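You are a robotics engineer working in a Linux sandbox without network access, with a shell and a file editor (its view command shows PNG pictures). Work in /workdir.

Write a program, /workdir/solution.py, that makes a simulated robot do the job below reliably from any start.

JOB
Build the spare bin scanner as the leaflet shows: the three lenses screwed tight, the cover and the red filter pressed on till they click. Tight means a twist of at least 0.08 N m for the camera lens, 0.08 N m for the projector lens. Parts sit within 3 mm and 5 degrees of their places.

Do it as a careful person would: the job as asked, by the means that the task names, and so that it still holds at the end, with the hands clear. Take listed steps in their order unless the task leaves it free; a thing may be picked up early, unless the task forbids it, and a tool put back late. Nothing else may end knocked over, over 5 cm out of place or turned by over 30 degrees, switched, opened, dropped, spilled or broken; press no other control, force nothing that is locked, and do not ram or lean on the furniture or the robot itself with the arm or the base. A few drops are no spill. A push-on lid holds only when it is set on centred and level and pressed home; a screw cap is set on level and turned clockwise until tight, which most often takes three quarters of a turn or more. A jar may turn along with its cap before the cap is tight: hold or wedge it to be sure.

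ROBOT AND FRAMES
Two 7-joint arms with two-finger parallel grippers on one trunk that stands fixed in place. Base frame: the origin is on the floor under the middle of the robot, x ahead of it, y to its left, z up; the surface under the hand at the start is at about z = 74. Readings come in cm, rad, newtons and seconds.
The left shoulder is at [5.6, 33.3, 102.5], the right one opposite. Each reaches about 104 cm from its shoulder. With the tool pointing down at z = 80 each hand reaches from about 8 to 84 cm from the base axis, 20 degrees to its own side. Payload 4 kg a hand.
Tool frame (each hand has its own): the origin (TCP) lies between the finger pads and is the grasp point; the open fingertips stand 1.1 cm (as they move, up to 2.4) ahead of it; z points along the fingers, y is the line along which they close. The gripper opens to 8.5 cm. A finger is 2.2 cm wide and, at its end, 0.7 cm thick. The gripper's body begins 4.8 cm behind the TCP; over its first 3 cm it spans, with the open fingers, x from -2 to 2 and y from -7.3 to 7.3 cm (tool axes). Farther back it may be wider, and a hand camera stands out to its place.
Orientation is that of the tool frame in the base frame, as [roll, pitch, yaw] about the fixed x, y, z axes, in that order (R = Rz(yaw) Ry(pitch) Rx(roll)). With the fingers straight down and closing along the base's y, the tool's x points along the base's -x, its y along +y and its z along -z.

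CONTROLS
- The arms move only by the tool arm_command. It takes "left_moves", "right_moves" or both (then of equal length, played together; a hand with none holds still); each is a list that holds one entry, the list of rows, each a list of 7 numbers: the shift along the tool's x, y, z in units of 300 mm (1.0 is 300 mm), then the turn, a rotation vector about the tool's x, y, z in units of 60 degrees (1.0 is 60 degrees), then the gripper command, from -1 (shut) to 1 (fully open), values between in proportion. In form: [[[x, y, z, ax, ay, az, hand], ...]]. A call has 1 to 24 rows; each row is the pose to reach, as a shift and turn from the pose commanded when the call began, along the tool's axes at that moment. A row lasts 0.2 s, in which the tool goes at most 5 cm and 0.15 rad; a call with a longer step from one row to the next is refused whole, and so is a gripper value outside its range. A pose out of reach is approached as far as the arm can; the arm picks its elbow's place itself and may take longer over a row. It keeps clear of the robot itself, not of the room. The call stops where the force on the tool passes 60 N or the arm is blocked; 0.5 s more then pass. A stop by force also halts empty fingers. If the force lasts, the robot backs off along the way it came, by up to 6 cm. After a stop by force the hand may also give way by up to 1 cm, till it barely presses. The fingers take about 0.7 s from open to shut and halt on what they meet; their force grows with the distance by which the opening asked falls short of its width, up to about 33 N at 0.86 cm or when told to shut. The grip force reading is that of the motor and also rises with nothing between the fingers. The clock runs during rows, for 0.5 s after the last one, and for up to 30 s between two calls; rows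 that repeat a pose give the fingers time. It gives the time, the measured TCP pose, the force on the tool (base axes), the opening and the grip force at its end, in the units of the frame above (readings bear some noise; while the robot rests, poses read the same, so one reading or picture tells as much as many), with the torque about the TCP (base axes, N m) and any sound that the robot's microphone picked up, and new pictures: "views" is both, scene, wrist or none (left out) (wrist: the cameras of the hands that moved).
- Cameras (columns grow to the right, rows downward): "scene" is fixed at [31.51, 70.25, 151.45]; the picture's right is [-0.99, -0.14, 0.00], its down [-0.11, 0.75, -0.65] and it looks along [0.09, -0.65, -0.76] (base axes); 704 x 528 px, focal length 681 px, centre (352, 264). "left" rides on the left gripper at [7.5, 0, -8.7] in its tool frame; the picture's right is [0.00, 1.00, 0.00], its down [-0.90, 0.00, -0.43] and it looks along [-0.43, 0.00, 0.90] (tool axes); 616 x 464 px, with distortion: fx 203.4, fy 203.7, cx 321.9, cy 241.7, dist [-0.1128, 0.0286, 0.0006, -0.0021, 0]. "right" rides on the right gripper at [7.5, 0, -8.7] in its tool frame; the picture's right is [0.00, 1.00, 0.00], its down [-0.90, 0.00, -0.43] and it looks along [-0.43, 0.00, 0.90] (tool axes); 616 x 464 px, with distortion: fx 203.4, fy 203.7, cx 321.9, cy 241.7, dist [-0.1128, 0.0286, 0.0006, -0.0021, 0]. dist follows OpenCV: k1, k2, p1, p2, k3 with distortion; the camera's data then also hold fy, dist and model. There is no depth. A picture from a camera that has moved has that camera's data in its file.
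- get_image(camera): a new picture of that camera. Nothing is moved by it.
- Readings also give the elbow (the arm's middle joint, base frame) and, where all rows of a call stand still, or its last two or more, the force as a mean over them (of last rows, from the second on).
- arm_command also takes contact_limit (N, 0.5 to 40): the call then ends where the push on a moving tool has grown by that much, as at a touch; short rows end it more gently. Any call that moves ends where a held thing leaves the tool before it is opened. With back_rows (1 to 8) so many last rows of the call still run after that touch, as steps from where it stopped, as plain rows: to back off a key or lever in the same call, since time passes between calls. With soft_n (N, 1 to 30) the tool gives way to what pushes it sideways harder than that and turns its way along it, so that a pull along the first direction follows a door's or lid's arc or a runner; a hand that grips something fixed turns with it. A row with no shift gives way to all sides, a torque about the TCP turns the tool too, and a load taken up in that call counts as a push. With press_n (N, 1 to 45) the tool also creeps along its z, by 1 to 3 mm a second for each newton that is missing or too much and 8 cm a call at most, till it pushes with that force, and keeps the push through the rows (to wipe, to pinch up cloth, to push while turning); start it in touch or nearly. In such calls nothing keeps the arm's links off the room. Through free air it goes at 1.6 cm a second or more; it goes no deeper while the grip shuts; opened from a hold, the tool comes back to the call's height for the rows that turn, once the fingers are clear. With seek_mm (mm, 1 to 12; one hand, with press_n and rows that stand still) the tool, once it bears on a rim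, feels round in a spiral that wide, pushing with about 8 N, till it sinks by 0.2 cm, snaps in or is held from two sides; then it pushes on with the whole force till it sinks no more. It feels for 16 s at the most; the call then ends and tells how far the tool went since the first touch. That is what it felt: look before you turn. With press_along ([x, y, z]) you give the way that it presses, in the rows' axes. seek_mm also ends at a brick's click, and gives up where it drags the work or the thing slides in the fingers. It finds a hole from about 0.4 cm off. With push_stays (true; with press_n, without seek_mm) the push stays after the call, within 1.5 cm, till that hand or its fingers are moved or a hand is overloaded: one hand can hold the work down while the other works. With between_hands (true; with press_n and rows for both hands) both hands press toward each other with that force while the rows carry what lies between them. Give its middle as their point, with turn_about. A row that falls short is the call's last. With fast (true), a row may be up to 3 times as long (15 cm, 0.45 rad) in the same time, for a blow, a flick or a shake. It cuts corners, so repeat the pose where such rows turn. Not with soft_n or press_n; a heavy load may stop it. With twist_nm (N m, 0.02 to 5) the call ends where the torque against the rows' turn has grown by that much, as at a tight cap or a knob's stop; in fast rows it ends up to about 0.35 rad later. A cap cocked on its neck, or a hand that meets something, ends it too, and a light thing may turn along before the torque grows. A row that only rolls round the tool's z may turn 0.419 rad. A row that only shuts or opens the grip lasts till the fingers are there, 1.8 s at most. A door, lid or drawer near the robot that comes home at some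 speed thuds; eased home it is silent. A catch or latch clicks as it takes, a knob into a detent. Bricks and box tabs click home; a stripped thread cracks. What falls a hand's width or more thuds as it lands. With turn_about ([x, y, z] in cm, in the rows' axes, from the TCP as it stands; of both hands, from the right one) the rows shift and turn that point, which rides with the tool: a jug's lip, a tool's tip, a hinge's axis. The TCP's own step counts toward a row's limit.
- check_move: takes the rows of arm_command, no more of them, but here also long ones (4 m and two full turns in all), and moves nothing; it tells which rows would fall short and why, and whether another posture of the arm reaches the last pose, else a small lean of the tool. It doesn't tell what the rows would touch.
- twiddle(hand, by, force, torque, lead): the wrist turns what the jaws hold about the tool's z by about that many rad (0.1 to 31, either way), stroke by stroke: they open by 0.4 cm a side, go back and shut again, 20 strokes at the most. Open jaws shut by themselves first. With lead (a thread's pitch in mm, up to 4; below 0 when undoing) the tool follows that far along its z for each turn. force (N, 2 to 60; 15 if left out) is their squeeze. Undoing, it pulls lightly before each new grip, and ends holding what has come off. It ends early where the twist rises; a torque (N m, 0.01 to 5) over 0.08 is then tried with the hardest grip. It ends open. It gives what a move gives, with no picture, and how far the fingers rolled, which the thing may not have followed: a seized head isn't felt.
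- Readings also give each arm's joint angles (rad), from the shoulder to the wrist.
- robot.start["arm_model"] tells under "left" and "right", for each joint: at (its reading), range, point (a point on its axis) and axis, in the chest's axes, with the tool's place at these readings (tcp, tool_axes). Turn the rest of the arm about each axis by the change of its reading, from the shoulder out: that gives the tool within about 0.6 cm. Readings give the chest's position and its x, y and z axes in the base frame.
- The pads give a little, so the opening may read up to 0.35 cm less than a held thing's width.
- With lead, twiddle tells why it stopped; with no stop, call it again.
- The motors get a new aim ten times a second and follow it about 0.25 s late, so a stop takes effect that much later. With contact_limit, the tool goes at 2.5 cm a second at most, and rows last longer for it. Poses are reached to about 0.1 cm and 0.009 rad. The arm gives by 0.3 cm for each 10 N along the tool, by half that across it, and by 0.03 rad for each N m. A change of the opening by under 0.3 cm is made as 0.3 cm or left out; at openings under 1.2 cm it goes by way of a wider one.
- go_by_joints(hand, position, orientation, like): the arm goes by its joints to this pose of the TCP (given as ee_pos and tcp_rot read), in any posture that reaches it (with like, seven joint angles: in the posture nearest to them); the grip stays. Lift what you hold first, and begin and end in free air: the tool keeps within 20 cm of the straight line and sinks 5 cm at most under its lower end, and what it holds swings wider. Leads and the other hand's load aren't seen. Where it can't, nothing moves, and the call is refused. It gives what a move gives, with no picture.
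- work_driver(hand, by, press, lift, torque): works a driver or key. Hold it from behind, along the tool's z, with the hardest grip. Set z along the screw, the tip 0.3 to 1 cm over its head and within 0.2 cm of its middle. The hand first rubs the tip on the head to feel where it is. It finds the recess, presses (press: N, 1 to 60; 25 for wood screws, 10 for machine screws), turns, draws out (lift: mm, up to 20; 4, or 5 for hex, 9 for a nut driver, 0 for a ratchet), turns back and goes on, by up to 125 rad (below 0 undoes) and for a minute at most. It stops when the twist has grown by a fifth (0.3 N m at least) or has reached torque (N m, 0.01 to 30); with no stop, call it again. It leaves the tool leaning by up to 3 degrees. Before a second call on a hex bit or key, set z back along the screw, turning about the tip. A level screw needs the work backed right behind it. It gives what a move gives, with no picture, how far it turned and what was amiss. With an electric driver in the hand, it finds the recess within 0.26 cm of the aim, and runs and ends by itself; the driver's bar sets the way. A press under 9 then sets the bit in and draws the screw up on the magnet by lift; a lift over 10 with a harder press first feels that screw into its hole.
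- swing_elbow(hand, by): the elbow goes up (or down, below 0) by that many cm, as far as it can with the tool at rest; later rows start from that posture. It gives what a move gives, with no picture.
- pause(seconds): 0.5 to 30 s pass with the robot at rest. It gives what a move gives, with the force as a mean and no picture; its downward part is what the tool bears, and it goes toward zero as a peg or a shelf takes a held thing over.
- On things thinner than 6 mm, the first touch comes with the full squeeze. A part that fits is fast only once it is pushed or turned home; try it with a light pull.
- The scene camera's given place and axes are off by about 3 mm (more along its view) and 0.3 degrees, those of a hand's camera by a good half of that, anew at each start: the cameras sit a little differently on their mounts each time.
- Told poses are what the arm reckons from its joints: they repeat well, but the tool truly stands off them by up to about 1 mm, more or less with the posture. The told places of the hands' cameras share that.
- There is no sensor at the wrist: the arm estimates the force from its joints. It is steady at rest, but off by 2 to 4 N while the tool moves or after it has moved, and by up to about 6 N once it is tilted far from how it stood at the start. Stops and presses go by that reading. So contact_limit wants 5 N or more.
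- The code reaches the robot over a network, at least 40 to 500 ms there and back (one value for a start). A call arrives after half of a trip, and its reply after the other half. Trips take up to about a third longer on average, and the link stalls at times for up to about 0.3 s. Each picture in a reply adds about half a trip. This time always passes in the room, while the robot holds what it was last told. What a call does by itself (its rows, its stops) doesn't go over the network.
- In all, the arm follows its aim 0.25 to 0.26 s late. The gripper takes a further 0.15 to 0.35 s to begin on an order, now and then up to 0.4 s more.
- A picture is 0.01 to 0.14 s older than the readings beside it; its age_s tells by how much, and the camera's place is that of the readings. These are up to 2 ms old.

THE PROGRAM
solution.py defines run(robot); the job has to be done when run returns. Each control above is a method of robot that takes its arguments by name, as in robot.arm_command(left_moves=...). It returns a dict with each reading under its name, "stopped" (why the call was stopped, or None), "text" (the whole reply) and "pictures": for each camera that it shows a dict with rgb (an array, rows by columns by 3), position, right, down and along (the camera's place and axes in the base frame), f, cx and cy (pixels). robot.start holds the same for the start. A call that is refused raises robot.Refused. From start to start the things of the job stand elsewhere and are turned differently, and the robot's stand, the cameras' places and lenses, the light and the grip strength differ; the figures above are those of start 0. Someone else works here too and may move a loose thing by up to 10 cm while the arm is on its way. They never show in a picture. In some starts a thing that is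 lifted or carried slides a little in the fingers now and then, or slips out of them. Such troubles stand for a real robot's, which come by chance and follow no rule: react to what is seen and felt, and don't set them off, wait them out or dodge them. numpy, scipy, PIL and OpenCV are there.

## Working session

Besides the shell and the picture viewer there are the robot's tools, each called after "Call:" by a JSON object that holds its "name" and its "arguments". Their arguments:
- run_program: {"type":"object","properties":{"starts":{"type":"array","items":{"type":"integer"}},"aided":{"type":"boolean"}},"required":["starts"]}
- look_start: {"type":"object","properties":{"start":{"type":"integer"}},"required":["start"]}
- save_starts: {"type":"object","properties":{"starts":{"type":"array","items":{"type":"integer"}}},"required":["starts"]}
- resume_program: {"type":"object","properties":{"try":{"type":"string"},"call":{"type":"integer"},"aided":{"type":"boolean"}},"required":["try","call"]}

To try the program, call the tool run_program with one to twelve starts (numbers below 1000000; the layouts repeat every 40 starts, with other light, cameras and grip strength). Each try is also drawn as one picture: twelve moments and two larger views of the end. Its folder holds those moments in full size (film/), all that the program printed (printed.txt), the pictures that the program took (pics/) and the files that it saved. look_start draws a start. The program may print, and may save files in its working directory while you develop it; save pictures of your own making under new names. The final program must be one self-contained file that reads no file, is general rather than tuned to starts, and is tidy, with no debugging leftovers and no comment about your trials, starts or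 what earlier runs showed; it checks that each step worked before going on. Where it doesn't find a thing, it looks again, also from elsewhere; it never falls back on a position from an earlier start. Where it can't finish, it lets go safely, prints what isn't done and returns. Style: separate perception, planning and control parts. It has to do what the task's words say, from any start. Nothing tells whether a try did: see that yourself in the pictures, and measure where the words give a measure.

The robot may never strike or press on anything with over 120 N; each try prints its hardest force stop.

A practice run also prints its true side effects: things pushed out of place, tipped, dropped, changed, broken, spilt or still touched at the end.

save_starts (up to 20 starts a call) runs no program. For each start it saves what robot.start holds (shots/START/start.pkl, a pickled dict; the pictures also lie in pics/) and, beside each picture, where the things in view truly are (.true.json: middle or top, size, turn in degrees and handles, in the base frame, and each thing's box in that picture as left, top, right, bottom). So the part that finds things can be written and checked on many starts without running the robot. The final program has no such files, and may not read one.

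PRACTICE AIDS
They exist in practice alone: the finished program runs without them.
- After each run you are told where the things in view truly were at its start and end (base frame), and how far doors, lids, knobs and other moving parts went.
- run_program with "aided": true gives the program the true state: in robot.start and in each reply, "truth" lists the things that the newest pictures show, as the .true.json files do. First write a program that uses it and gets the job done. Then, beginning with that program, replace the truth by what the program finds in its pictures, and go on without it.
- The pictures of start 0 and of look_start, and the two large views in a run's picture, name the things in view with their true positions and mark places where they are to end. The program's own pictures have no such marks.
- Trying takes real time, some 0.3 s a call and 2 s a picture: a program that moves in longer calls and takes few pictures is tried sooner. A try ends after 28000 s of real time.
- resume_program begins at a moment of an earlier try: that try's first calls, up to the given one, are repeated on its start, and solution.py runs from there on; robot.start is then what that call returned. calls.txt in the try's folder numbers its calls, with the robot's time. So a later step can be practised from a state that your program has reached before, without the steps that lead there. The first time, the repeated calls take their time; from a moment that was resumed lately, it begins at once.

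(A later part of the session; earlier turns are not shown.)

```bash
cd /workdir && cat src/60_control.py src/30_views.py
```

```text
# ======================================================================
# Control: one hand
# ======================================================================

class Setback(Exception):
    """Something did not go as planned."""


class Stuck(Exception):
    """The job cannot go on."""


class Lost(Setback):
    """A part is not where it should be; it was last known in this pose."""

    def __init__(self, why, part):
        super().__init__(f'the {part.shape.name} {why}')
        self.part = part


class Hand:
    def __init__(self, robot, side, readings):
        self.robot, self.side, self.readings = robot, side, readings
        chest = pose(readings['chest position'])
        chest[:3, :3] = np.transpose(readings['chest axes'])
        self.arm, self.camera = Kinematics(readings['arm_model'][side], chest), Camera()
        self.aim, self.opening = self.tool, FULL_OPENING        # as last commanded
        self.load, self.width = None, 0.0                       # the held part, in the tool frame
        self.clicked = False                                    # something snapped home since the last grip

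    @property
    def tool(self):
        turn = Rotation.from_euler('xyz', self.readings[f'{self.side}_tcp_rot']).as_rotvec()
        return pose(self.readings[f'{self.side}_ee_pos'], turn)

    @property
    def gap(self):
        return self.readings[f'{self.side}_finger_gap']

    @property
    def held(self):
        """The pose of the held part."""
        return self.tool @ self.load.pose

    def view(self, reply):
        return View(reply['pictures'][self.side], self.tool, self.gap, self.camera)

    def call(self, control, **arguments):
        try:
            reply = getattr(self.robot, control)(**arguments)
        except self.robot.Refused as refusal:
            raise Setback(f'{control} was refused: {refusal}') from refusal
        self.readings.update(reply)
        self.clicked |= 'snap' in str(reply.get('heard'))
        return reply

    def command(self, poses, **options):
        """One call that takes the tool through these poses."""
        steps = inverse(self.aim) @ poses
        grip = np.full(len(poses), np.clip(2 * self.opening / FULL_OPENING - 1, -1, 1))
        rows = np.c_[steps[:, :3, 3] / 30, rotation_vector(steps[:, :3, :3]) / (60 * DEG), grip]
        reply = self.call('arm_command', **{f'{self.side}_moves': [rows.tolist()]}, **options)
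        self.aim = poses[-1] if not reply['stopped'] and self.is_at(poses[-1], 0.18, 0.016) else self.tool
        if self.load and ('left the tool' in str(reply['stopped']) or self.gap < max(self.width - 1.2, 0.1)):
            part = Thing(self.load.shape, self.held)
            self.let_go()
            raise Lost('slipped out of the fingers', part)
        return reply

    def is_at(self, goal, within, angle):
        return distance(self.tool, goal) < within and length(turn_between(self.tool, goal)) < angle

    def expect(self, goal, within, angle):
        if not self.is_at(goal, within, angle):
            raise Setback(f'the {self.side} hand did not get where it was sent')

    def still(self, rows, **options):
        return self.command(np.tile(self.aim, (rows, 1, 1)), **options)

    def follow(self, poses, look=False):
        """Moves through free air; with look, gives the view from the end."""
        poses = np.concatenate([poses, poses[-1:]]) if look else poses
        for chunk in np.array_split(poses, -(-len(poses) // 22)):
            last = look and len(poses) == len(chunk)
            poses = poses[len(chunk):]
            reply = self.command(chunk, **({'views': 'wrist'} if last else {}))
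            if reply['stopped']:
                raise Setback(reply['stopped'])
            self.expect(chunk[-1], 3.0, 0.12)
        return self.view(reply) if look else None

    def move(self, goal, look=False, pace=2.5):
        return self.follow(straight(self.aim, goal, pace), look)

    def travel(self, goal, things, look=False):
        opening = self.width if self.load else max(self.opening, self.gap)
        view = self.follow(route(self.arm, self.aim, goal, opening, things, self.load), look)
        if not self.is_at(goal, 0.6, 0.04):
            view = self.move(goal, look)
        self.expect(goal, 0.6, 0.04)
        return view

    def creep(self, goal, enough, by_way_of=None, limit=8.0, pace=0.5):
        """Moves slowly toward a pose until something is felt; true if it got near enough."""
        poses = straight(self.aim, goal, pace)
        if by_way_of is not None:
            poses = np.concatenate([straight(self.aim, by_way_of, 0.8), straight(by_way_of, goal, pace)])
        for _ in range(4):                                      # the force reading is rough while the arm moves
            before = self.tool
            self.command(poses[:24], contact_limit=limit)
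            if distance(self.tool, goal) < enough or distance(self.tool, before) < 0.25:
                break
            poses = straight(self.aim, goal, min(pace, 0.25))
        return distance(self.tool, goal) < enough

    def settle(self, goal, lever):
        """Goes up, across and down to a pose near by, rolled so exactly that a point on this lever is within half a mm."""
        top, over = (shifted(T, UP * max(other[2, 3] - T[2, 3], 0)) for T, other in ((self.aim, goal), (goal, self.aim)))
        self.follow(np.concatenate([straight(self.aim, top, 1.5), straight(top, over, 2.0), straight(over, goal, 1.5)]))
        for _ in range(4):
            miss = turn_between(self.tool, goal)
            if abs(miss[2]) * lever < 0.05:
                break
            aim = shifted(turned(self.aim, 0.8 * miss), (goal - self.aim)[:3, 3])
            self.command(np.array([aim @ pose((0, 0, -0.4), (0, 0, 0.03)), aim]))   # the arm ignores very small steps
        self.expect(goal, 0.4, 0.04)

    def press(self, force):
        """Presses straight down."""
        self.still(9, press_n=force, press_along=(-self.aim[2, :3]).tolist())
        self.aim = shifted(self.tool, -0.05 * force * UP)       # the arm gave by so much

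    def set_fingers(self, opening):
        self.opening = opening
        aim = self.aim
        self.still(3)
        self.aim = aim

    def grip(self, shape, hold, width):
        """Shuts the fingers on a part of this width."""
        self.set_fingers(0.0)
        if not -0.38 < self.gap - width < 0.28 or self.gap < 0.1:
            raise Lost('is not between the fingers as it should be', Thing(shape, self.tool @ hold))
        self.load, self.width, self.clicked = Thing(shape, hold), self.gap, False

    def let_go(self):
        self.load = None
        self.set_fingers(min(max(self.gap + SLACK, 1.3), FULL_OPENING))

    def back_off(self, by=4.0, look=False):
        return self.move(backed(self.tool, by), look, pace=2.0)

    def lift(self, by):
        self.move(shifted(self.tool, by * UP), pace=1.5)

    def lift_clear(self, height):
        """Lifts the held part, unless its lowest point is already this high."""
        by = height - apply(self.held, self.load.shape.corners)[:, 2].min()
        if by > 0.3:
            self.lift(by)

    def turn_screw(self, by, torque):
        """Turns what stands between the fingers by one stroke and lets go; true if the twist was reached."""
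        reply = self.call('twiddle', hand=self.side, by=by, torque=torque, lead=1.0, force=25)
        self.aim, self.opening, self.load = self.tool, self.gap, None
        return 'torque asked' in str(reply['stopped'])

    def is_wound_up(self):
        """Whether the arm has got into quite another posture than the one that the plans reckon with."""
        return np.abs(self.arm.solve(self.tool[None])[0][0] - self.readings[f'{self.side}_joint angles']).max() > 1.5

    def unwind(self, goal):
        """Goes by its joints to a pose in free air, with the elbow up."""
        like = self.arm.solve(goal[None])[0][0]
        self.call('go_by_joints', hand=self.side, position=goal[:3, 3].tolist(), like=like.tolist(),
                  orientation=Rotation.from_matrix(goal[:3, :3]).as_euler('xyz').tolist())
        self.aim = self.tool


# ======================================================================
# Perception: pictures
# ======================================================================

def sample(image, uv):
    """Bilinear values of an image at pixel places; zero outside it."""
    flat = uv.reshape(-1, 2).astype(np.float32)
    padded = np.concatenate([flat, np.zeros((-len(flat) % 512, 2), np.float32)]).reshape(-1, 512, 2)
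    values = cv2.remap(image, padded, None, cv2.INTER_LINEAR).reshape((-1,) + image.shape[2:])
    return values[:len(flat)].reshape(uv.shape[:-1] + image.shape[2:])


@dataclass
class Camera:
    """What has been learnt about a hand's camera."""
    mount: np.ndarray = field(default_factory=pose)         # correction of its told pose
    grey: np.ndarray = field(default_factory=lambda: np.float32([135, 135, 135]))


class View:
    """A hand camera's picture, with the place of the camera and of the tool that carries it."""

    def __init__(self, picture, tool, opening, source):
        self.rgb, self.tool, self.opening = picture['rgb'], tool, opening
        self.focal = np.array([picture['f'], picture.get('fy', picture['f'])], np.float32)
        self.centre = np.array([picture['cx'], picture['cy']], np.float32)
        self.lens = [float(k) for k in picture.get('dist', np.zeros(5))]
        self.told = pose(picture['position'])
        self.told[:3, :3] = Rotation.from_matrix(np.array([picture[k] for k in ('right', 'down', 'along')]).T).as_matrix()
        self.source = source
        self.clear = self._clear_of_fingers()
        self.screens = []                       # things that may stand in the way

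    @property
    def camera(self):
        return self.told @ self.source.mount

    @property
    def eye(self):
        return self.camera[:3, 3]

    def pixels(self, local):
        """Pixel places of points given in the camera's axes; far outside for what it cannot see."""
        depth = np.maximum(local[..., 2], 1e-3)
        x, y = np.clip(local[..., 0] / depth, -3, 3), np.clip(local[..., 1] / depth, -3, 3)
        k1, k2, p1, p2, k3 = self.lens
        r = x * x + y * y
        radial = np.where(r < 5, 1 + r * (k1 + r * (k2 + r * k3)), 9)
        bent = np.stack([x * radial + 2 * p1 * x * y + p2 * (r + 2 * x * x),
                         y * radial + 2 * p2 * x * y + p1 * (r + 2 * y * y)], -1)
        return bent * self.focal + self.centre

    def project(self, points):
        return self.pixels(apply(inverse(self.camera), points).astype(np.float32))

    def sees(self, points):
        points = np.asarray(points, float)
        return (sample(self.clear, self.project(points)) > 200) & ~self.screened(points)

    def blank(self, mask, hulls, margin):
        """Clears the outlines of convex solids (base frame) in a mask."""
        for corners in hulls:
            pairs = np.array(list(itertools.combinations(range(len(corners)), 2)) if len(corners) == 8 else [(0, 0)])
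            between = [corners[pairs[:, 0]] * s + corners[pairs[:, 1]] * (1 - s) for s in (0.25, 0.5, 0.75)]
            outline = cv2.convexHull(np.round(self.project(np.vstack([corners] + between))).astype(np.int32))
            cv2.fillConvexPoly(mask, outline, 0)
            cv2.polylines(mask, [outline], True, 0, 2 * margin + 1)
        return mask

    def _clear_of_fingers(self):
        mask = np.zeros(self.rgb.shape[:2], np.uint8)
        mask[4:-4, 4:-4] = 255
        boxes = finger_boxes(self.opening) + [((-3.2, -4.3, -8.0), (3.2, 4.3, -6.2))]
        return self.blank(mask, [apply(self.tool, list(itertools.product(*zip(*box)))) for box in boxes], 2)

    def without(self, things):
        """A copy of this view that ignores the parts of the picture that show these things."""
        other = copy.copy(self)
        other.clear = self.blank(self.clear.copy(), [apply(t.pose, h) for t in things for h in t.shape.hulls()], 2)
        return other

    def among(self, things):
        """A copy of this view that knows what these things hide."""
        other = copy.copy(self)
        other.screens = things
        return other

    def screened(self, points):
        hidden = np.zeros(points.shape[:-1], bool)
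        for thing in self.screens:
            to_thing = inverse(thing.pose)
            hidden |= thing.shape.hides(apply(to_thing, points), apply(to_thing, self.eye), skin=0.08)
        return hidden

    def slopes(self):
        """Colour gradient tensor (xx, xy, yy), in units of the picture's grain."""
        if id(self.rgb) not in SLOPES:
            smooth = cv2.GaussianBlur(np.sqrt(self.rgb.astype(np.float32) + 20), (0, 0), 0.6)
            gx, gy = cv2.Scharr(smooth, -1, 1, 0), cv2.Scharr(smooth, -1, 0, 1)
            ones = np.ones((1, 3), np.float32)
            tensor = cv2.merge([cv2.transform(a * b, ones) for a, b in ((gx, gx), (gx, gy), (gy, gy))])
            grain = np.median(tensor[::4, ::4, 0] + tensor[::4, ::4, 2])
            SLOPES[id(self.rgb)] = (self.rgb, tensor / np.float32(grain + 4.0))
            if len(SLOPES) > 6:
                del SLOPES[next(iter(SLOPES))]
        return SLOPES[id(self.rgb)][1]

    def plainness(self, uv):
        """How even the picture is round pixel places, from 0 to 1."""
        tensor = sample(self.slopes(), uv)
        return ramp(np.sqrt(tensor[..., 0] + tensor[..., 2]), 7.0, 2.5)

    def colours(self, uv):
        """Colours at pixel places, with the kit board's grey as (1, 1, 1)."""
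        return (sample(self.rgb, uv + 0.35) / np.float32(2) + sample(self.rgb, uv - 0.35) / np.float32(2) + 4) / (self.source.grey + 4)


SLOPES = {}


def likeness(colours, name):
    """How much colours (relative to the board's grey) look like the named one, from 0 to 1."""
    r, g, b = colours[..., 0], colours[..., 1], colours[..., 2]
    light = (r + g + b) / 3
    warm, greenish = (r - b) / (r + b + 0.1), (g - (r + b) / 2) / (light + 0.05)
    yellowish = (g - b) / np.maximum(r - b, 0.05)
    plain = ramp(np.abs(warm), 0.26, 0.17) * ramp(np.abs(greenish), 0.15, 0.08)
    return {
        'orange': lambda: ramp(warm, 0.1, 0.24) * ramp(yellowish, 0.12, 0.22) * ramp(r / g, 1.03, 1.15),
        'red': lambda: ramp(warm, 0.12, 0.25) * ramp(yellowish, 0.24, 0.14),
        'green': lambda: ramp(greenish, 0.21, 0.33),
        'blue': lambda: ramp(warm, -0.1, -0.22),
        'black': lambda: ramp(light, 0.7, 0.48) * ramp(np.abs(warm), 0.3, 0.2) * ramp(greenish, 0.22, 0.12),
        'paper': lambda: ramp(light, 0.95, 1.15) * ramp(np.abs(greenish), 0.12, 0.07),
        'dark': lambda: ramp(light, 1.1, 0.9) * ramp(greenish, 0.12, 0.07),
        'pale': lambda: (0.6 * ramp(light, 0.45, 0.7) + 0.4 * ramp(light, 1.05, 1.25)) * plain,
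        'silver': lambda: ramp(light, 0.45, 0.8) * plain,
    }[name]()


# ======================================================================
# Perception: fitting a shape to the edges in pictures
# ======================================================================

def edge_strength(view, uv, normal):
    """How strongly the picture changes across a line through uv with this normal (0 to 1), and the raw slope."""
    xx, xy, yy = np.moveaxis(sample(view.slopes(), uv), -1, 0)
    nx, ny = normal[..., 0], normal[..., 1]
    across = xx * nx * nx + 2 * xy * nx * ny + yy * ny * ny
    slope = np.sqrt(np.maximum(across - 3 * (xx + yy - across), 0))
    return slope / (slope + 2.5), slope


class Traces:
    """The edge points of a shape at a stack of poses, as one view shows them."""

    def __init__(self, shape, poses, view):
        to_camera = (inverse(view.camera) @ poses).astype(np.float32)
        points, along, size, weight = shape.outline(inverse(to_camera)[:, :3, 3])
        local = apply(to_camera, points).astype(np.float32)
        along = along @ np.swapaxes(to_camera[:, :3, :3], 1, 2)
        across = np.cross(unit(local), along)
        facing = length(across)
        across /= facing[..., None] + 1e-6
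        self.view, self.local, self.uv = view, local, view.pixels(local)
        tangent = unit(view.pixels(local + 0.05 * along) - self.uv)
        self.normal = np.stack([-tangent[..., 1], tangent[..., 0]], -1)
        self.gain = np.sum((view.pixels(local + 0.05 * across) - self.uv) * self.normal, -1) / 0.05
        self.pull = across * self.gain[..., None]           # pixels along the normal for each cm, camera axes
        self.weight = weight * facing * size * (sample(view.clear, self.uv) > 200)
        if view.screens:
            self.weight *= ~view.screened(apply(poses, points))

    def match(self, reach):
        """Pixel offsets to the likeliest edge within reach (pixels), and the trust in each."""
        offsets, trust = np.zeros((2,) + self.weight.shape, np.float32)
        live = self.weight > 0
        if not live.any():
            return offsets, trust
        step = max(0.7, reach / 5)
        ticks = np.arange(-np.ceil(reach / step) - 1, np.ceil(reach / step) + 2, dtype=np.float32) * step
        normal = self.normal[live][:, None]
        strength, slope = edge_strength(self.view, self.uv[live][:, None] + ticks[:, None] * normal, normal)
        peaks = (slope[:, 1:-1] >= slope[:, :-2]) & (slope[:, 1:-1] > slope[:, 2:])
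        merit = peaks * strength[:, 1:-1] ** 2 * np.exp(-0.5 * (ticks[1:-1] / (0.7 * reach)) ** 2)
        rows, best = np.arange(len(merit)), merit.argmax(1)
        before, top, after = slope[rows, best], slope[rows, best + 1], slope[rows, best + 2]
        offsets[live] = ticks[best + 1] + step * np.clip(0.5 * (after - before) / (2 * top - before - after + 1e-6), -1, 1)
        trust[live] = merit[rows, best]
        return offsets, trust * self.weight / (1 + (offsets / (0.5 * reach)) ** 2)

    def support(self):
        return edge_strength(self.view, self.uv, self.normal)[0]


ANYHOW = (3.0, 3.0, 3.0, 1.0, 1.0, 1.0)             # leeway of a fit: cm along, rad about x, y, z
STANDING = (3.0, 3.0, 0.001, 1e-4, 1e-4, 1.0)


def refine(shape, poses, views, reaches, leeway=ANYHOW, axes=np.eye(3)):
    """Moves a stack of poses so that the shape's edges fall on the pictures' edges.

    The leeway, along and about the given axes, tells how far the poses are expected to be off.
    """
    spread = np.kron(np.eye(2), axes)
    stiffness = spread @ np.diag(0.1 / np.square(leeway)) @ spread.T
    moved = np.zeros((len(poses), 6))
    for reach in reaches:
        middle = apply(poses, [shape.middle])[:, 0]
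        normal = np.tile(stiffness + np.diag([0.5] * 3 + [2.0] * 3), (len(poses), 1, 1))
        pull = -moved @ stiffness
        for view in views:
            traces = Traces(shape, poses, view)
            offsets, trust = traces.match(reach)
            lever = traces.local - apply(inverse(view.camera), middle)[:, None].astype(np.float32)
            to_base = view.camera[:3, :3].T.astype(np.float32)
            rows = np.concatenate([traces.pull @ to_base, np.cross(lever, traces.pull) @ to_base], -1)
            weighted = np.swapaxes(rows * trust[..., None], 1, 2)
            normal += weighted @ rows
            pull += (weighted @ offsets[..., None])[..., 0]
        step = np.linalg.solve(normal, pull[..., None])[..., 0]
        poses = shifted(turned(poses, step[:, 3:], middle), step[:, :3])
        moved += step
    return poses


def misfit(shape, poses, view, samples, measure):
    """The share of a shape's surface samples at which a measure on the picture is not as their sign says."""
    own, eyes = samples[:, :3], apply(inverse(poses), [view.eye])
    points = apply(poses, own)
    weight = ramp(np.sum(unit(eyes - own) * samples[:, 3:6], -1), 0.2, 0.7) * ~shape.hides(own, eyes) * view.sees(points)
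    wrong = 0.5 - samples[:, 6] * (measure(view.project(points)) - 0.5)
    return np.sum(weight * wrong, 1) / (weight.sum(1) + 1.5)


def judge(shape, poses, views):
    """For a stack of poses: a score to rank them by, the share of the shape that the pictures bear out,
    and the length of edge that a picture should show."""
    score, found, sought = np.zeros((3, len(poses)))
    for view in views:
        traces = Traces(shape, poses, view)
        backed, drawn = np.sum(traces.weight * traces.support(), 1), traces.weight.sum(1)
        wrong = 0
        if shape.colour:
            wrong += misfit(shape, poses, view, shape.patches, lambda uv: likeness(view.colours(uv), shape.colour))
        if len(shape.textures):
            wrong += 0.7 * misfit(shape, poses, view, shape.textures, view.plainness)
        score += backed - (0.35 + 0.4 * wrong) * drawn
        found += backed * (1 - 0.5 * wrong)
        sought += drawn
    return score / len(views), found / np.maximum(sought, 5.0), sought / len(views)


def calibrate(shape, T, views):
    """Finds how a camera truly sits on its hand, from its views of one standing thing; gives the thing's pose."""
    mount = views[0].source.mount
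    stiffness = np.diag(0.1 / np.square([0.2] * 3 + [0.004] * 3 + [3.0, 3.0, 1.0]))
    for reach in (4, 3, 2.5, 2, 1.5, 1.5):
        normal = stiffness.copy()
        pull = -stiffness @ np.r_[mount[:3, 3], rotation_vector(mount[:3, :3]), 0, 0, 0]
        for view in views:
            traces = Traces(shape, T[None], view)
            offsets, trust = (a[0] for a in traces.match(reach))
            local, along = traces.local[0], traces.pull[0]
            to_base = view.camera[:3, :3].T
            turning = np.cross(local - apply(inverse(view.camera), T[:3, 3]), along) @ to_base
            rows = np.c_[-along, -np.cross(local, along), (along @ to_base)[:, :2], turning[:, 2]]
            normal += (rows.T * trust) @ rows
            pull += (rows.T * trust) @ offsets
        step = np.linalg.solve(normal, pull)
        mount[:] = mount @ pose(step[:3], step[3:6])
        T = shifted(turned(T, UP * step[8]), (step[6], step[7], 0))
    return T
```

```bash
cd /workdir && cat tools/build.sh tools/probe.py tools/guard.py tools/drop.py tools/show.sh; cat tmp/c1.py | head -60; ls runs/013_start28 runs/013_start28/pics | head -40
```

```text
#!/bin/bash
# build.sh [dev]: concatenates src into solution.py; with dev, adds probes and the watchdog
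cd /workdir
cat src/*.py > solution.py
if [ "$1" = dev ]; then cat tools/probe.py tools/guard.py >> solution.py; fi
if [ -n "$2" ]; then echo "MAX_WALL=$2" >> solution.py; fi
python3 -c "import ast;ast.parse(open('solution.py').read())" && python3 -m pyflakes solution.py 2>/dev/null | head -20

# ---- development probes ----
np.set_printoptions(precision=2,suppress=True,linewidth=200)
_N={'camera module':CAMERA_MODULE,'projector module':PROJECTOR_MODULE,'heat sink':HEAT_SINK,'green circuit card':GREEN_CARD,'blue circuit card':BLUE_CARD,'camera lens':CAMERA_LENS,'projector lens':PROJECTOR_LENS,'lens filter':FILTER,'scanner cover':COVER,'scanner chassis':CHASSIS}
_S={'r':{}, 'n':0}
import time as _t
_F=[]
_print=print
def print(*a):
    if not _F: _F.append(open('dbg.txt','w'))
    _print(*a,file=_F[0],flush=True)
    if not str(a[0]).startswith('Fitted'): _print('[%d]'%_S['n'],*a)
def _say(*a):
    if not _F: _F.append(open('dbg.txt','w'))
    _print('   [%d t%.0f c%.0f]'%(_S['n'],_S['r'].get('time',0),_t.process_time()),*a,file=_F[0],flush=True)
def _tr(shape,at):
    shape=CHASSIS if shape is SCANNER else shape
    c=[t for t in _S['r'].get('truth',[]) if _N.get(t['name']) is shape]
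    if not c: return ''
    t=min(c,key=lambda t:length(np.array(t['centre'])-at))
    return 'TRUE %s yaw %s tilt %s d %s'%(t['centre'],t.get('yaw'),t.get('tilt'),(at-np.array(t['centre'])))
def _d(t): return '%s %s yaw %.1f tilt %.0f share %.2f%s%s'%(t.shape.name,t.middle,yaw_of(t.pose)/DEG,tilt_of(t.pose)/DEG,t.share,'' if t.resting else ' free',' studied' if t.views else '')
def _wrap(owner,name,after):
    f=getattr(owner,name) if not isinstance(owner,dict) else owner[name]
    def g(*a,**k):
        r=f(*a,**k)
        try: after(r,*a,**k)
        except Exception as e: print('probe',name,repr(e))
        return r
    owner.__setitem__(name,g) if isinstance(owner,dict) else setattr(owner,name,g)
def _call(r,h,control,**k):
    _S['r']=h.readings; _S['n']+=1
    x=[l[:200] for l in r['text'].split('\n') if not l.startswith(('left_','right_','chest','time','left joints','right joints','truth'))]
    if x or control!='arm_command': _say(h.side,control,{a:b for a,b in k.items() if a in('press_n','seek_mm','by','contact_limit')},x,h.tool[:3,3],'gap',h.gap)
_wrap(Hand,'call',_call)
_wrap(Hand,'press',lambda r,h,f:_say('press',f,h.clicked,'tool',h.tool[:3,3],'F',h.readings[h.side+'_contact_force'],'gap',h.gap))
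_wrap(Hand,'creep',lambda r,h,g,*a,**k:_say('creep',r,'left %.2f'%distance(h.tool,g),'tool',h.tool[:3,3],'F',h.readings[h.side+'_contact_force']))
_wrap(Job,'lower',lambda r,j,h,s,t:_say('LOWER %.2f'%r,s.shape.name,'off',(h.held-t)[:2,3],'yaw %.1f'%(turn_between(t,h.held)[2]/DEG)))
_wrap(Hand,'grip',lambda r,h,s,hold,w:_say('grip',s.name,h.gap,w,'tool',h.tool[:3,3]))
_seen=[]
def _srch(r,w,*a):
    for t in w.loose:
        if t not in _seen: _seen.append(t); _say('loose',_d(t),_tr(t.shape,t.middle))
    _say('missing',[s.name for s in w.missing()])
_wrap(World,'search',_srch)
_last={}
_wrap(globals(),'closer_fit',lambda r,*a:_last.update(fit=r))
_wrap(globals(),'fit_part',lambda r,*a:_last.update(part=r))
_wrap(World,'study',lambda r,w,p,v:_say('study',r,len(v),'->',_d(w.loose[-1]) if r else _last.get('part') and _d(_last['part']),_tr(p.shape,(w.loose[-1] if r else p).middle)))
_wrap(World,'find_scanner',lambda r,w,v:_say('find_scanner',r,w.scanner and _d(w.scanner)))
_wrap(World,'find_board',lambda r,w,v:_say('find_board',r,w.board and _d(w.board)))
_wrap(World,'read_marks',lambda r,w,v:_say('marks',list(w.slots.values()),_d(w.scanner),'mount',v[0].source.mount[:3,3],rotation_vector(v[0].source.mount[:3,:3])*1000))
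_wrap(World,'check_scanner',lambda r,w,v,l=None:_say('check_scanner',r,'%.2f'%_last['fit'][1],_d(w.scanner),_tr(CHASSIS,w.scanner.middle)))
_wrap(World,'check_part',lambda r,w,p,v:len(v)==1 and _say('check_part',r,_d(p),_tr(p.shape,p.middle)))
_wrap(World,'plainly_seated',lambda r,w,p,v:_say('plainly_seated',r,p.shape.name,'share %.2f'%_last['fit'][1],'off',apply(_last['fit'][0],p.shape.middle)-p.middle,'tilt %.1f'%(tilt_of(_last['fit'][0])/DEG),_tr(p.shape,p.middle)))
_wrap(World,'best_seen_seated',lambda r,w,p,v:_say('best_seen_seated',r,len(v),_last['part'] and _d(_last['part']),'off',_last['part'] and _last['part'].middle-p.middle,_tr(p.shape,p.middle)))
def _take(f):
    def g(j,m):
        tp,tt=m.grasp.tool(m.part.pose),m.grasp.tool(m.target)
        _say('PLAN',_d(m.part),m.grasp.side,'final' if m.final else 'via %s tilt %.0f'%(m.target[:3,3].round(0),tilt_of(m.target)/DEG),'lean %.0f->%.0f'%(lean_of(tp)/DEG,lean_of(tt)/DEG),'w %.1f/%.1f'%(m.grasp.width,m.grasp.opening),'merit %.2f'%m.grasp.merit)
        return f(j,m)
    return g
Job.take=_take(Job.take)
MAX_CALLS=900; MAX_WALL=3000

# ---- development harness ----
import time as _time, pickle as _pickle, signal as _signal, traceback as _tb
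class _Stop(BaseException): pass
class _Guard:
    def __init__(s,robot,max_calls,max_wall):
        s._r=robot; s.start=robot.start; s.Refused=robot.Refused; s.log=[]; s.t0=_time.time(); s.mc=max_calls; s.mw=max_wall; s.wall=0
        s.log.append(('start',{},s._strip(robot.start),0,0))
    def _strip(s,o):
        o=dict(o)
        if o.get('pictures'):
            o['pictures']={c:{**{k:v for k,v in p.items() if k!='rgb'},'hash':int(p['rgb'][::7,::7].astype('int64').sum())} for c,p in o['pictures'].items()}
        return o
    def __getattr__(s,name):
        f=getattr(s._r,name)
        def call(**k):
            t=_time.time()
            if len(s.log)>s.mc or t-s.t0>s.mw: raise _Stop()
            o=f(**k); s.wall+=_time.time()-t
            s.log.append((name,k,s._strip(o),t-s.t0,_time.time()-t)); return o
        return call
_inner=run
def run(robot):
    g=_Guard(robot,MAX_CALLS,MAX_WALL)
    def alarm(*a): raise _Stop()
    try: _signal.signal(_signal.SIGALRM,alarm); _signal.alarm(int(MAX_WALL+60))
    except Exception: pass
    try: _inner(g)
    except _Stop: print('WATCHDOG'); _tb.print_exc(limit=-6)
    except Exception: print('CRASH'); print(_tb.format_exc())
    finally:
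        try: _signal.alarm(0)
        except Exception: pass
        _pickle.dump(g.log,open('log.pkl','wb'))
        print('wall %.0f s, in calls %.0f s, calls %d, began %.0f'%(_time.time()-g.t0,g.wall,len(g.log),g.t0%10000))

# ---- forced drops (development) ----
DROPS={'green card':1}
_travel=Hand.travel
def _dropping(h,goal,things,look=False):
    if h.load and DROPS.get(h.load.shape.name,0)>0:
        DROPS[h.load.shape.name]-=1
        rng=np.random.default_rng(int(h.readings['time']*1000))
        way=route(h.arm,h.aim,goal,h.width,things,h.load)
        k=max(1,int(len(way)*rng.uniform(0.15,1.0)))
        h.follow(way[:k])
        load,h.load=h.load,None
        h.set_fingers(min(h.width+1.0,8.5)); h.still(2)
        part=Thing(load.shape,h.tool@load.pose)
        h.set_fingers(0.0)
        if k<len(way): h.follow(way[k:k+22])
        _say('FORCED DROP',load.shape.name,part.middle)
        raise Lost('slipped out of the fingers (forced)',Thing(load.shape,h.tool@load.pose))
    return _travel(h,goal,things,look)
Hand.travel=_dropping
#!/bin/bash
# show.sh run from to [exclude-regex]
sed -e 's/  */ /g' -e "s/; the commanded pose.*\]\( \[\)/']\1/" -e 's/gap \([0-9.]*\) q \[.*/g\1/' -e 's/ c[0-9]*\]/]/' -e 's/the force on the tool changed by as much as was asked/CONTACT/' -e 's/ arm_command//' -e 's/ hand)/)/' -e 's/share /s/' -e 's/stopped in row/row/' runs/$1/dbg.txt | awk -v a=$2 -v b=$3 '{ if (match($0,/^ \[[0-9]+ t/)) { n=substr($1,2)+0 } if (n>=a && n<=b) print }' | grep -v "marks\|find_board\|${4:-zzzz}" | cut -c1-230
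exec(open('tools/lib.py').read()); exec(open('tools/held.py').read())
def world_of(V):
    W=World([GREEN_CARD,BLUE_CARD,CAMERA_MODULE,CAMERA_MODULE,PROJECTOR_MODULE,HEAT_SINK,COVER,CAMERA_LENS,CAMERA_LENS,PROJECTOR_LENS,FILTER],[])
    wide=[v for v in V if 0<v.i<=21 and 91<v.tool[2,3]<99]
    W.find_board(wide); W.find_surroundings(wide); W.find_scanner(wide)
    return W,wide
def tr(v,shape):
    return [(t['centre'],t.get('yaw'),t.get('tilt')) for t in v.o.get('truth',[]) if NAMES.get(t['name']) is shape]
def d(t): return t and '%s %s yaw %.1f tilt %.0f share %.2f%s'%(t.shape.name,t.middle,yaw_of(t.pose)/DEG,tilt_of(t.pose)/DEG,t.share,'' if t.resting else ' free')
if __name__=='__main__':
  for n in (0,1,4,5,13,14,23,28):
    V=calibrated('runs/011_start%d'%n); W,wide=world_of(V)
    t0=time.process_time(); W.search(wide,W.board.middle,(25,42))
    T=truth(V[:16])
    print(n,'missing',[s.name for s in W.missing()],'%.1fs'%(time.process_time()-t0))
    for p in W.loose:
        c=min((t for k,v in T.items() if NAMES.get(k) is p.shape for t in v),key=lambda t:length(np.array(t['centre'])-p.middle))
        e=length(np.array(c['centre'])-p.middle)
        if e>0.3 or p.shape in CARDS: print('   ',d(p),'err %.2f'%e,c.get('tilt'))
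runs/013_start28:
calls.txt
dbg.txt
film
film.png
log.pkl
pics
printed.txt
solution.py

runs/013_start28/pics:
000_left.json
000_left.png
000_right.json
000_right.png
000_scene.json
000_scene.png
004_left.json
004_left.png
005_right.json
005_right.png
008_left.json
008_left.png
009_left.json
009_left.png
011_left.json
011_left.png
012_left.json
012_left.png
015_right.json
015_right.png
016_right.json
016_right.png
017_right.json
017_right.png
019_right.json
019_right.png
020_right.json
020_right.png
022_right.json
```

```bash
cd /workdir && cat tmp/p1.py; cat tools/lib.py tools/held.py tools/moves.py; cat src/40_search.py
```

```text
exec(open('tools/lib.py').read())
SH={s.name:s for s in (BOARD,CHASSIS,COVER,BASKET,LEAFLET,GREEN_CARD,BLUE_CARD,CAMERA_MODULE,PROJECTOR_MODULE,HEAT_SINK,CAMERA_LENS,PROJECTOR_LENS,FILTER)}
STEPS=[(GREEN_CARD,-7.2,1.0),(BLUE_CARD,6.74,1.0),(CAMERA_MODULE,-11,1.0),(CAMERA_MODULE,11,1.0),(PROJECTOR_MODULE,-2.5,1.0),(HEAT_SINK,2.93,1.0),(COVER,0,1.6),(CAMERA_LENS,-11,4.25),(CAMERA_LENS,11,4.25),(PROJECTOR_LENS,-2.5,4.25),(FILTER,-2.5,7.55)]
def arms_of(n):
    S=pickle.load(open('shots/%d/start.pkl'%n,'rb'))
    chest=pose(S['chest position']); chest[:3,:3]=np.transpose(S['chest axes'])
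    return {s:Kinematics(S['arm_model'][s],chest) for s in('left','right')},S
def scene(n):
    things=[]
    for name,T,boxes in pickle.load(open('tmp/scene_%d.pkl'%n,'rb')):
        sh=SH.get(name) or Shape(name,2.0).solid(*boxes[0])
        if sh in GRIPS and tilt_of(T)<9*DEG and sh is not COVER:
            T=turned(T,turn_onto(T[:3,2],UP)); T=shifted(T,-UP*height_over_ground(sh,T[None],things)[0]*(sh not in(GREEN_CARD,BLUE_CARD)))
        things.append(Thing(sh,T))
    return things
def simulate(n,things=None,verbose=True):
    arms,S=arms_of(n); things=things or scene(n); things=things+[Thing(SHOULDER,pose(a.shoulder)) for a in arms.values()]; C=things[1]; loose=[t for t in things if t.shape in GRIPS]; busy=None; t00=time.process_time(); line=[]
    for sh,x,z in STEPS:
        k=sh.symmetry or 12
        seats=C.pose@pose((x,0,z),np.outer(np.arange(k)*2*np.pi/k,UP))
        part=min([t for t in loose if t.shape is sh],key=lambda t:length(t.middle-seats[0,:3,3]))
        for k in range(4):
            t0=time.process_time(); rest=[t for t in things if t is not part]
            P=Planner(arms); P.busy=busy; m=P.next_move(part,seats,rest,[t for t in loose if t is not part and t.shape not in CARDS]); who=m and m.part
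            if m is None: print(n,sh.name,'NO PLAN',part.middle,tilt_of(part.pose)/DEG); line.append('X'); part.pose=seats[0]; break
            g=m.grasp; tp=m.part.pose@inverse(g.hold); tt=m.target@inverse(g.hold); busy=g.side
            if verbose and (not m.final or k or lean_of(tp)>0.1 or verbose>1): print(n,who.shape.name,who.middle.round(0),'tilt %.0f'%(tilt_of(who.pose)/DEG),g.side,'final' if m.final else 'via %s tilt %.0f'%(m.target[:3,3].round(0),tilt_of(m.target)/DEG),'lean %.0f->%.0f'%(lean_of(tp)/DEG,lean_of(tt)/DEG),'w %.1f/%.1f'%(g.width,g.opening),'q7',arms[g.side].solve(np.array([tp,tt]))[0][:,6].round(1),'merit %.2f'%g.merit,'%.1fs'%(time.process_time()-t0))
            who.pose=m.target
            if m.final: line.append(str(k+1)); break
        loose.remove(part)
    print(n,' '.join(line),'total %.1f'%(time.process_time()-t00))
if __name__=='__main__':
    for a in sys.argv[1:]: simulate(int(a))
import glob,sys,pickle,time,os
os.environ['OPENBLAS_NUM_THREADS']='1'
sys.path.insert(0,'/workdir/tools')
exec(compile(''.join(open(f).read() for f in sorted(glob.glob('/workdir/src/*.py'))),'/workdir/tmp/all.py','exec'))
open('/workdir/tmp/all.py','w').write(''.join(open(f).read() for f in sorted(glob.glob('/workdir/src/*.py'))))
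from data import frames
np.set_printoptions(precision=3,suppress=True,linewidth=160)
def toolpose(o,s):
    T=pose(o[s+'_ee_pos']); T[:3,:3]=Rotation.from_euler('xyz',o[s+'_tcp_rot']).as_matrix(); return T
def loadviews(run):
    M={'left':Camera(),'right':Camera()}; out=[]
    for i,s,p,o in frames(run):
        v=View(p,toolpose(o,s),o[s+'_finger_gap'],M[s]); v.side=s; v.i=i; v.o=o; v.file=p['file']; out.append(v)
    return out,M
def truth(views,first=True):
    T={}
    for v in views:
        for t in v.o.get('truth',[]):
            if 'yaw' in t: T.setdefault(t['name'],{}).setdefault(tuple(t['centre']),t)
    return {k:list(v.values()) for k,v in T.items()}
def tpose(t): return flat_pose(*t['centre'][:2],t['foot_top_z'][0],t['yaw']*DEG)
def draw(view,things,sc=3,box=None,half=None,mask=False):
    im=view.rgb[...,::-1].copy()
    if mask: im[view.clear==0]=im[view.clear==0]//2+np.uint8([90,0,90])
    if half:
        c=view.project(apply(things[0][1],things[0][0].middle)).astype(int); c=np.clip(c,half,np.array([616,464])-half); box=(c[0]-half,c[1]-half,c[0]+half,c[1]+half)
    box=box or (0,0,616,464)
    im=cv2.resize(im[box[1]:box[3],box[0]:box[2]],None,fx=sc,fy=sc,interpolation=cv2.INTER_CUBIC)
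    for sh,T in things:
        t=Traces(sh,T[None],view)
        for uv,w,s in zip(t.uv[0],t.weight[0],t.support()[0]):
            if w>0: cv2.circle(im,tuple(int(x) for x in np.round((uv-box[:2]+0.5)*sc-0.5)),1,(0,255,0) if s>0.42 else (255,0,255),-1)
    return im
def sheet(ims,cols,f='tmp/a.png'):
    ims=list(ims)
    while len(ims)%cols: ims.append(ims[0]*0)
    cv2.imwrite(f,np.vstack([np.hstack(ims[r:r+cols]) for r in range(0,len(ims),cols)]))

RUNS=['runs/007_start%d'%i for i in(12,23,26)]+['runs/008_start%d'%i for i in(0,1,10,11,14,28)]
def prepared(run):
    V,M=loadviews(run); T=truth(V); ch=tpose(T['scanner chassis'][-1]); S=[v for v in V if v.i>0 and v.tool[2,3]>93]
    for s in M:
        M[s].grey=board_grey([v for v in S if v.side==s])
        calibrate(CHASSIS,ch,[v for v in V if v.side==s and v.i>0 and v.tool[2,3]>85.5])
    return V,T,S
NAMES={'camera module':CAMERA_MODULE,'projector module':PROJECTOR_MODULE,'heat sink':HEAT_SINK,'green circuit card':GREEN_CARD,'blue circuit card':BLUE_CARD,'camera lens':CAMERA_LENS,'projector lens':PROJECTOR_LENS,'lens filter':FILTER,'scanner cover':COVER}
# held(run): in-hand views with the true pose of the held part (upright holds only)
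def calibrated(run):
    V,M=loadviews(run)
    early=[v for v in V if 0<v.i<=21]
    ch=tpose([t for v in early for t in v.o.get('truth',[]) if t['name']=='scanner chassis'][-1])
    for s in M:
        mine=[v for v in early if v.side==s]
        M[s].grey=board_grey([v for v in mine if v.tool[2,3]>91])
        T,_=closer_fit(CHASSIS,ch,mine[-3:],STANDING,0.2)
        calibrate(CHASSIS,T,[v for v in mine if judge(CHASSIS,T[None],[v])[1][0]>0.3])
    return V
def held(V):
    out=[]
    for v in V:
        for t in v.o.get('truth',[]):
            sh=NAMES.get(t['name'])
            if sh and v.o[v.side+'_grasp_force']>10 and length(np.array(t['centre'])-apply(v.tool,(0,0,2)))<2.6 and t.get('tilt',0)<3 and lean_of(v.tool)<0.06:
                yaw=yaw_of(v.tool)+wrap(t.get('yaw',0)*DEG-yaw_of(v.tool),np.pi/2)*0
                yaw+=np.round((t.get('yaw',0)*DEG-yaw)/(np.pi/2))*np.pi/2
                T=flat_pose(*t['centre'],yaw)@pose(-sh.middle)
                T=shifted(T,-v.tool[:3,1]*(inverse(v.tool)@T)[1,3])
                out.append((v,sh,T))
    return out
# moves.py RUN: when things truly moved
import pickle,sys,numpy as np
log=pickle.load(open('runs/'+sys.argv[1]+'/log.pkl','rb')); last={}
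skip=sys.argv[2] if len(sys.argv)>2 else 'zzz'
for i,(n,k,o,t,dt) in enumerate(log):
    by={}
    for x in o.get('truth',[]): by.setdefault(x['name'],[]).append(x)
    for name,xs in by.items():
        if 'shirt' in name or skip in name: continue
        for x in xs:
            c=np.array(x['centre']); old=last.setdefault(name,[])
            if not old or min(np.linalg.norm(c-p) for p in old)>0.25:
                if old and i>21: print(i,name,x['centre'],x.get('yaw'),x.get('tilt'))
                old.append(c)
# ======================================================================
# Perception: searching the table
# ======================================================================

class Level:
    """A level plane, divided into cells, on which pictures are laid as if seen from above."""

    def __init__(self, middle, half, z, cell=0.3):
        xs, ys = (middle[i] + np.arange(-half[i], half[i], cell) for i in (0, 1))
        self.points, self.cell = np.stack(np.meshgrid(xs, ys, [z]), -1)[:, :, 0], cell

    def lay(self, view):
        """A view's colours in the cells, and how well it sees each."""
        uv = view.project(self.points)
        seen = cv2.erode((sample(view.clear, uv) > 200).astype(np.float32), np.ones((3, 3)))
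        return view.colours(uv), seen * (20 / length(self.points - view.eye)).astype(np.float32) ** 3

    def mean(self, views, feature):
        """Mean over the views of a feature of the laid pictures; zero where none sees."""
        total, weights = 0, 1e-3
        for view in views:
            colours, weight = self.lay(view)
            total, weights = total + np.atleast_3d(feature(colours)) * weight[..., None], weights + weight[..., None]
        return total / weights

    def smooth(self, values, width):
        return cv2.GaussianBlur(values, (0, 0), width / self.cell)

    def peaks(self, values, apart, count, least):
        """The cells of the highest values that lie some way apart."""
        values, out = values.copy(), []
        while len(out) < count and values.max() > least:
            out.append(np.unravel_index(values.argmax(), values.shape))
            cv2.circle(values, (int(out[-1][1]), int(out[-1][0])), int(apart / self.cell), least, -1)
        return out

    def sweep(self, maps, stencil, yaws, count):
        """The best flat poses of a stencil: a function of the yaw that gives points and their weights on the maps."""
        best, best_yaw = np.full(maps.shape[:2], -1e6, np.float32), np.zeros(maps.shape[:2])
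        layers = [np.ascontiguousarray(layer, np.float32) for layer in np.moveaxis(maps, -1, 0)]
        for yaw in yaws:
            points, weights = stencil(yaw)
            cells = np.round(apply(flat_pose(0, 0, 0, yaw), points)[:, :2] / self.cell).astype(int)
            reach = np.abs(cells).max(0)
            kernel = np.zeros((2 * reach[1] + 1, 2 * reach[0] + 1, len(layers)), np.float32)
            np.add.at(kernel, (cells[:, 1] + reach[1], cells[:, 0] + reach[0]), weights)
            score = sum(cv2.filter2D(layer, -1, kernel[..., i], borderType=cv2.BORDER_CONSTANT)
                        for i, layer in enumerate(layers))
            best_yaw[score > best] = yaw
            best = np.maximum(best, score)
        return [flat_pose(*self.points[cell], best_yaw[cell]) for cell in self.peaks(best, 1.5, count, 0)]


def slope_tensor(colours):
    roots = np.sqrt(colours + np.float32(0.15))
    gx, gy = cv2.Sobel(roots, -1, 1, 0), cv2.Sobel(roots, -1, 0, 1)
    return np.stack([(gx * gx).sum(-1), (gx * gy).sum(-1), (gy * gy).sum(-1)], -1)


def edge_directions(colours):
    """Edges as vectors at twice the angle of their normal, of length 0 to 1."""
    xx, xy, yy = np.moveaxis(slope_tensor(colours), -1, 0)
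    return np.stack([xx - yy, 2 * xy], -1) / (xx + yy + 0.05)[..., None]


def find_flat(shape, views, middle, half, foot, height, yaws, count=3):
    """Searches a stretch of the table for a large standing thing by its edges at one height: pose and its share."""
    edges = shape.edges[np.abs(shape.edges[:, 2] - height) < 0.01]
    margin = length(edges[:, :2]).max()
    level = Level(middle, np.add(half, margin), foot + height, 0.4)

    def stencil(yaw):
        twice = 2 * (np.arctan2(edges[:, 4], edges[:, 3]) + yaw)
        return edges[:, :3], -np.c_[np.cos(twice), np.sin(twice)]

    maps = level.smooth(level.mean(views, edge_directions), 0.3)
    poses = [shifted(T, -UP * height) for T in level.sweep(maps, stencil, yaws, 4 * count)
             if np.all(np.abs(T[:2, 3] - middle[:2]) < half)][:count]
    if not poses:
        return None, 0.0
    if shape.symmetry == 1 and np.ptp(yaws) > 2:
        poses += [turned(T, UP * np.pi) for T in poses]
    poses = refine(shape, np.array(poses), views, (6, 4, 3, 2, 1.5), STANDING)
    score, share, _ = judge(shape, poses, views)
    return poses[score.argmax()], share[score.argmax()]


def find_board(views):
    return find_flat(BOARD, views, (50, 0), (20, 25), TABLE_TOP, 1.0, np.arange(-110, -69, 1.5) * DEG)


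def find_on_board(shape, views, board):
    """The cover, or the chassis with or without it."""
    height = 3.0 if shape is COVER else 0.6
    return find_flat(shape, views, board[:2, 3], (24, 30), BOARD_TOP, height, np.arange(0, 180, 2.5) * DEG)


def find_basket(views, board):
    return find_flat(BASKET, views, apply(board, (-48, 19, 0))[:2], (10, 6), TABLE_TOP, 7.0,
                     yaw_of(board) + np.arange(-6, 7, 1.5) * DEG)[0]


def find_leaflet(views, board):
    """The leaflet's leaning sheet, by its foot edge: paper behind, none in front."""
    level = Level(apply(board, (0, 24, 0)), (12, 40), TABLE_TOP, 0.4)
    paper = level.mean(views, lambda colours: likeness(colours, 'paper'))
    behind, around = lattice((-20.8, 0.3, 0), (20.8, 1.5, 0), 0.6), lattice((-23, -1.2, 0), (23, -0.4, 0), 0.8)
    ends = np.vstack([lattice((x - 1, 0, 0), (x + 1, 1, 0), 0.4) for x in (-23, 23)])
    weights = np.r_[np.ones(len(behind)), -np.ones(len(around) + len(ends))][:, None]
    found = level.sweep(paper, lambda yaw: (np.vstack([behind, around, ends]), weights),
                        yaw_of(board) + np.arange(-20, 21, 1.5) * DEG, 1)
    return found[0] @ LEAFLET_LEAN if found else None


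def find_cloth(views, board):
    """The folded shirt beside the board, as a block."""
    level = Level(apply(board, (48, 10, 0)), (30, 16), TABLE_TOP + 2, 0.4)
    cloth = (level.mean(views, lambda colours: likeness(colours, 'orange'))[..., 0] > 0.6).astype(np.uint8)
    cells = level.points[cv2.morphologyEx(cloth, cv2.MORPH_OPEN, np.ones((15, 15))) > 0]
    if not len(cells):
        return None
    lo, hi = cells.min(0), cells.max(0)
    return Shape('shirt', 2.0).solid((lo[0], lo[1], TABLE_TOP), (hi[0], hi[1], TABLE_TOP + 4.0))


def board_grey(views):
    """The colour that a camera gives to the kit board, which is most of what is not green before the robot."""
    points = lattice((32, -25, BOARD_TOP), (62, 25, BOARD_TOP), 1.0)
    colours = np.vstack([sample(view.rgb, view.project(points))[view.sees(points)] for view in views]).astype(np.float32)
    return np.median(colours[colours[:, 1] < 1.09 * (colours[:, 0] + colours[:, 2]) / 2], axis=0)
```

```bash
cd /workdir && tools/show.sh 013_start28 55 100 | head -70; python3 tools/moves.py 013_start28
```

```text
 [59 t193] best_seen_seated True 3 blue card [43.77 10.42 77.5 ] yaw -64.8 tilt 0 s0.79 off [ 0.03 0.09 -0. ] TRUE [43.7, 10.3, 77.5] yaw -65.0 tilt 0 d [0.03 0.04 0. ]
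Fitted: blue card.
 [62 t205] study True 3 -> camera module [41.51 36.26 76.26] yaw -167.0 tilt 21 s0.70 free studied TRUE [41.5, 36.1, 76.2] yaw 13.0 tilt 23 d [0.01 0.16 0.06]
 [62 t205] PLAN camera module [41.51 36.26 76.26] yaw -167.0 tilt 21 s0.70 free studied left final lean 21->0 w 2.9/4.9 merit 1.72
 [64 t214] check_part True camera module [41.53 36.28 76.24] yaw -167.3 tilt 22 s0.78 free studied TRUE [41.5, 36.1, 76.2] yaw 13.0 tilt 23 d [0.03 0.18 0.04]
 [65 t217] creep True left 0.08 tool [41.31 36.95 78. ] F [-0.3, 0.3, -0.4]
 [66 t219] grip camera module 2.88 2.9 tool [41.32 36.98 78.03]
 [69 t227] check_scanner True 0.81 chassis [46.61 4.24 76.1 ] yaw 115.0 tilt 0 s0.81 TRUE [46.6, 4.1, 76.1] yaw 115.0 tilt 0 d [0.01 0.14 0. ]
 [71 t233] left {'contact_limit': 6.0} ["row 17 (left): CONTACT'] [51.22 -5.82 79.83] gap 2.88
 [71 t233] creep True left 0.60 tool [51.22 -5.82 79.83] F [1.7, -0.1, 0.9]
 [71 t233] LOWER 0.08 camera module off [-0.08 -0.12] yaw 0.1
 [73 t237] plainly_seated True camera module s0.79 off [ 0.03 0.03 -0.03] tilt 0.4 TRUE [51.2, -5.8, 77.8] yaw -155.0 tilt 0 d [0.06 0.07 0.05]
Fitted: camera module.
 [76 t250] study True 3 -> camera module [51.7 36.37 76.43] yaw 36.2 tilt 41 s0.61 free studied TRUE [51.7, 36.2, 76.3] yaw 126.0 tilt 42 d [-0. 0.17 0.13]
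Setback: the camera module cannot be gripped as it seems to lie.
 [79 t265] loose projector module [52.8 19.08 76.85] yaw 90.0 tilt 0 s1.00 free TRUE [52.9, 18.9, 76.8] yaw 90.0 tilt 0 d [-0.1 0.18 0.05]
 [79 t265] loose camera module [51.7 36.41 76.38] yaw 125.1 tilt 42 s0.53 free TRUE [51.7, 36.2, 76.3] yaw 126.0 tilt 42 d [-0. 0.21 0.08]
 [79 t265] missing []
 [82 t279] study True 3 -> camera module [51.62 36.34 76.35] yaw 37.5 tilt 42 s0.61 free studied TRUE [51.7, 36.2, 76.3] yaw 126.0 tilt 42 d [-0.08 0.14 0.05]
Setback: the camera module cannot be gripped as it seems to lie.
 [85 t295] loose camera module [51.69 36.4 76.36] yaw 35.5 tilt 43 s0.56 free TRUE [51.7, 36.2, 76.3] yaw 126.0 tilt 42 d [-0.01 0.2 0.06]
 [85 t295] missing []
 [88 t308] study True 3 -> camera module [51.63 36.33 76.4 ] yaw 37.7 tilt 41 s0.62 free studied TRUE [51.7, 36.2, 76.3] yaw 126.0 tilt 42 d [-0.07 0.13 0.1 ]
Setback: the camera module cannot be gripped as it seems to lie.
 [91 t326] loose camera module [51.67 36.33 76.31] yaw -143.4 tilt 45 s0.57 free TRUE [51.7, 36.2, 76.3] yaw 126.0 tilt 42 d [-0.03 0.13 0.01]
 [91 t326] missing []
 [94 t339] study True 3 -> camera module [51.66 36.37 76.39] yaw 36.7 tilt 42 s0.61 free studied TRUE [51.7, 36.2, 76.3] yaw 126.0 tilt 42 d [-0.04 0.17 0.09]
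Setback: the camera module cannot be gripped as it seems to lie.
 [97 t354] loose camera module [51.59 36.32 76.33] yaw -50.1 tilt 43 s0.53 free TRUE [51.7, 36.2, 76.3] yaw 126.0 tilt 42 d [-0.11 0.12 0.03]
 [97 t354] missing []
 [100 t368] study True 3 -> camera module [51.65 36.38 76.38] yaw 127.1 tilt 42 s0.61 free studied TRUE [51.7, 36.2, 76.3] yaw 126.0 tilt 42 d [-0.05 0.18 0.08]
Setback: the camera module cannot be gripped as it seems to lie.
28 green circuit card [46.8, 30.2, 79.5] -90.0 1
29 green circuit card [49.7, -2.3, 80.3] -65.0 1
30 green circuit card [49.6, -2.3, 79.4] -65.0 1
31 green circuit card [49.7, -2.3, 77.5] -65.0 0
43 projector module [36.4, 26.0, 79.8] 105.0 0
44 projector module [52.9, 18.9, 80.9] 90.0 0
45 projector module [52.9, 18.9, 76.9] 90.0 0
51 blue circuit card [36.8, 30.2, 79.5] -90.0 1
52 blue circuit card [43.7, 10.4, 81.8] -65.0 0
53 blue circuit card [43.7, 10.4, 79.5] -65.0 0
54 blue circuit card [43.7, 10.3, 77.5] -65.0 0
67 camera module [41.4, 36.3, 79.2] 12.0 21
68 camera module [46.8, 13.6, 83.1] -79.0 9
69 camera module [51.2, -5.7, 82.2] -155.0 1
70 camera module [51.1, -5.7, 79.9] -155.0 1
71 camera module [51.2, -5.8, 77.9] -155.0 1
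```

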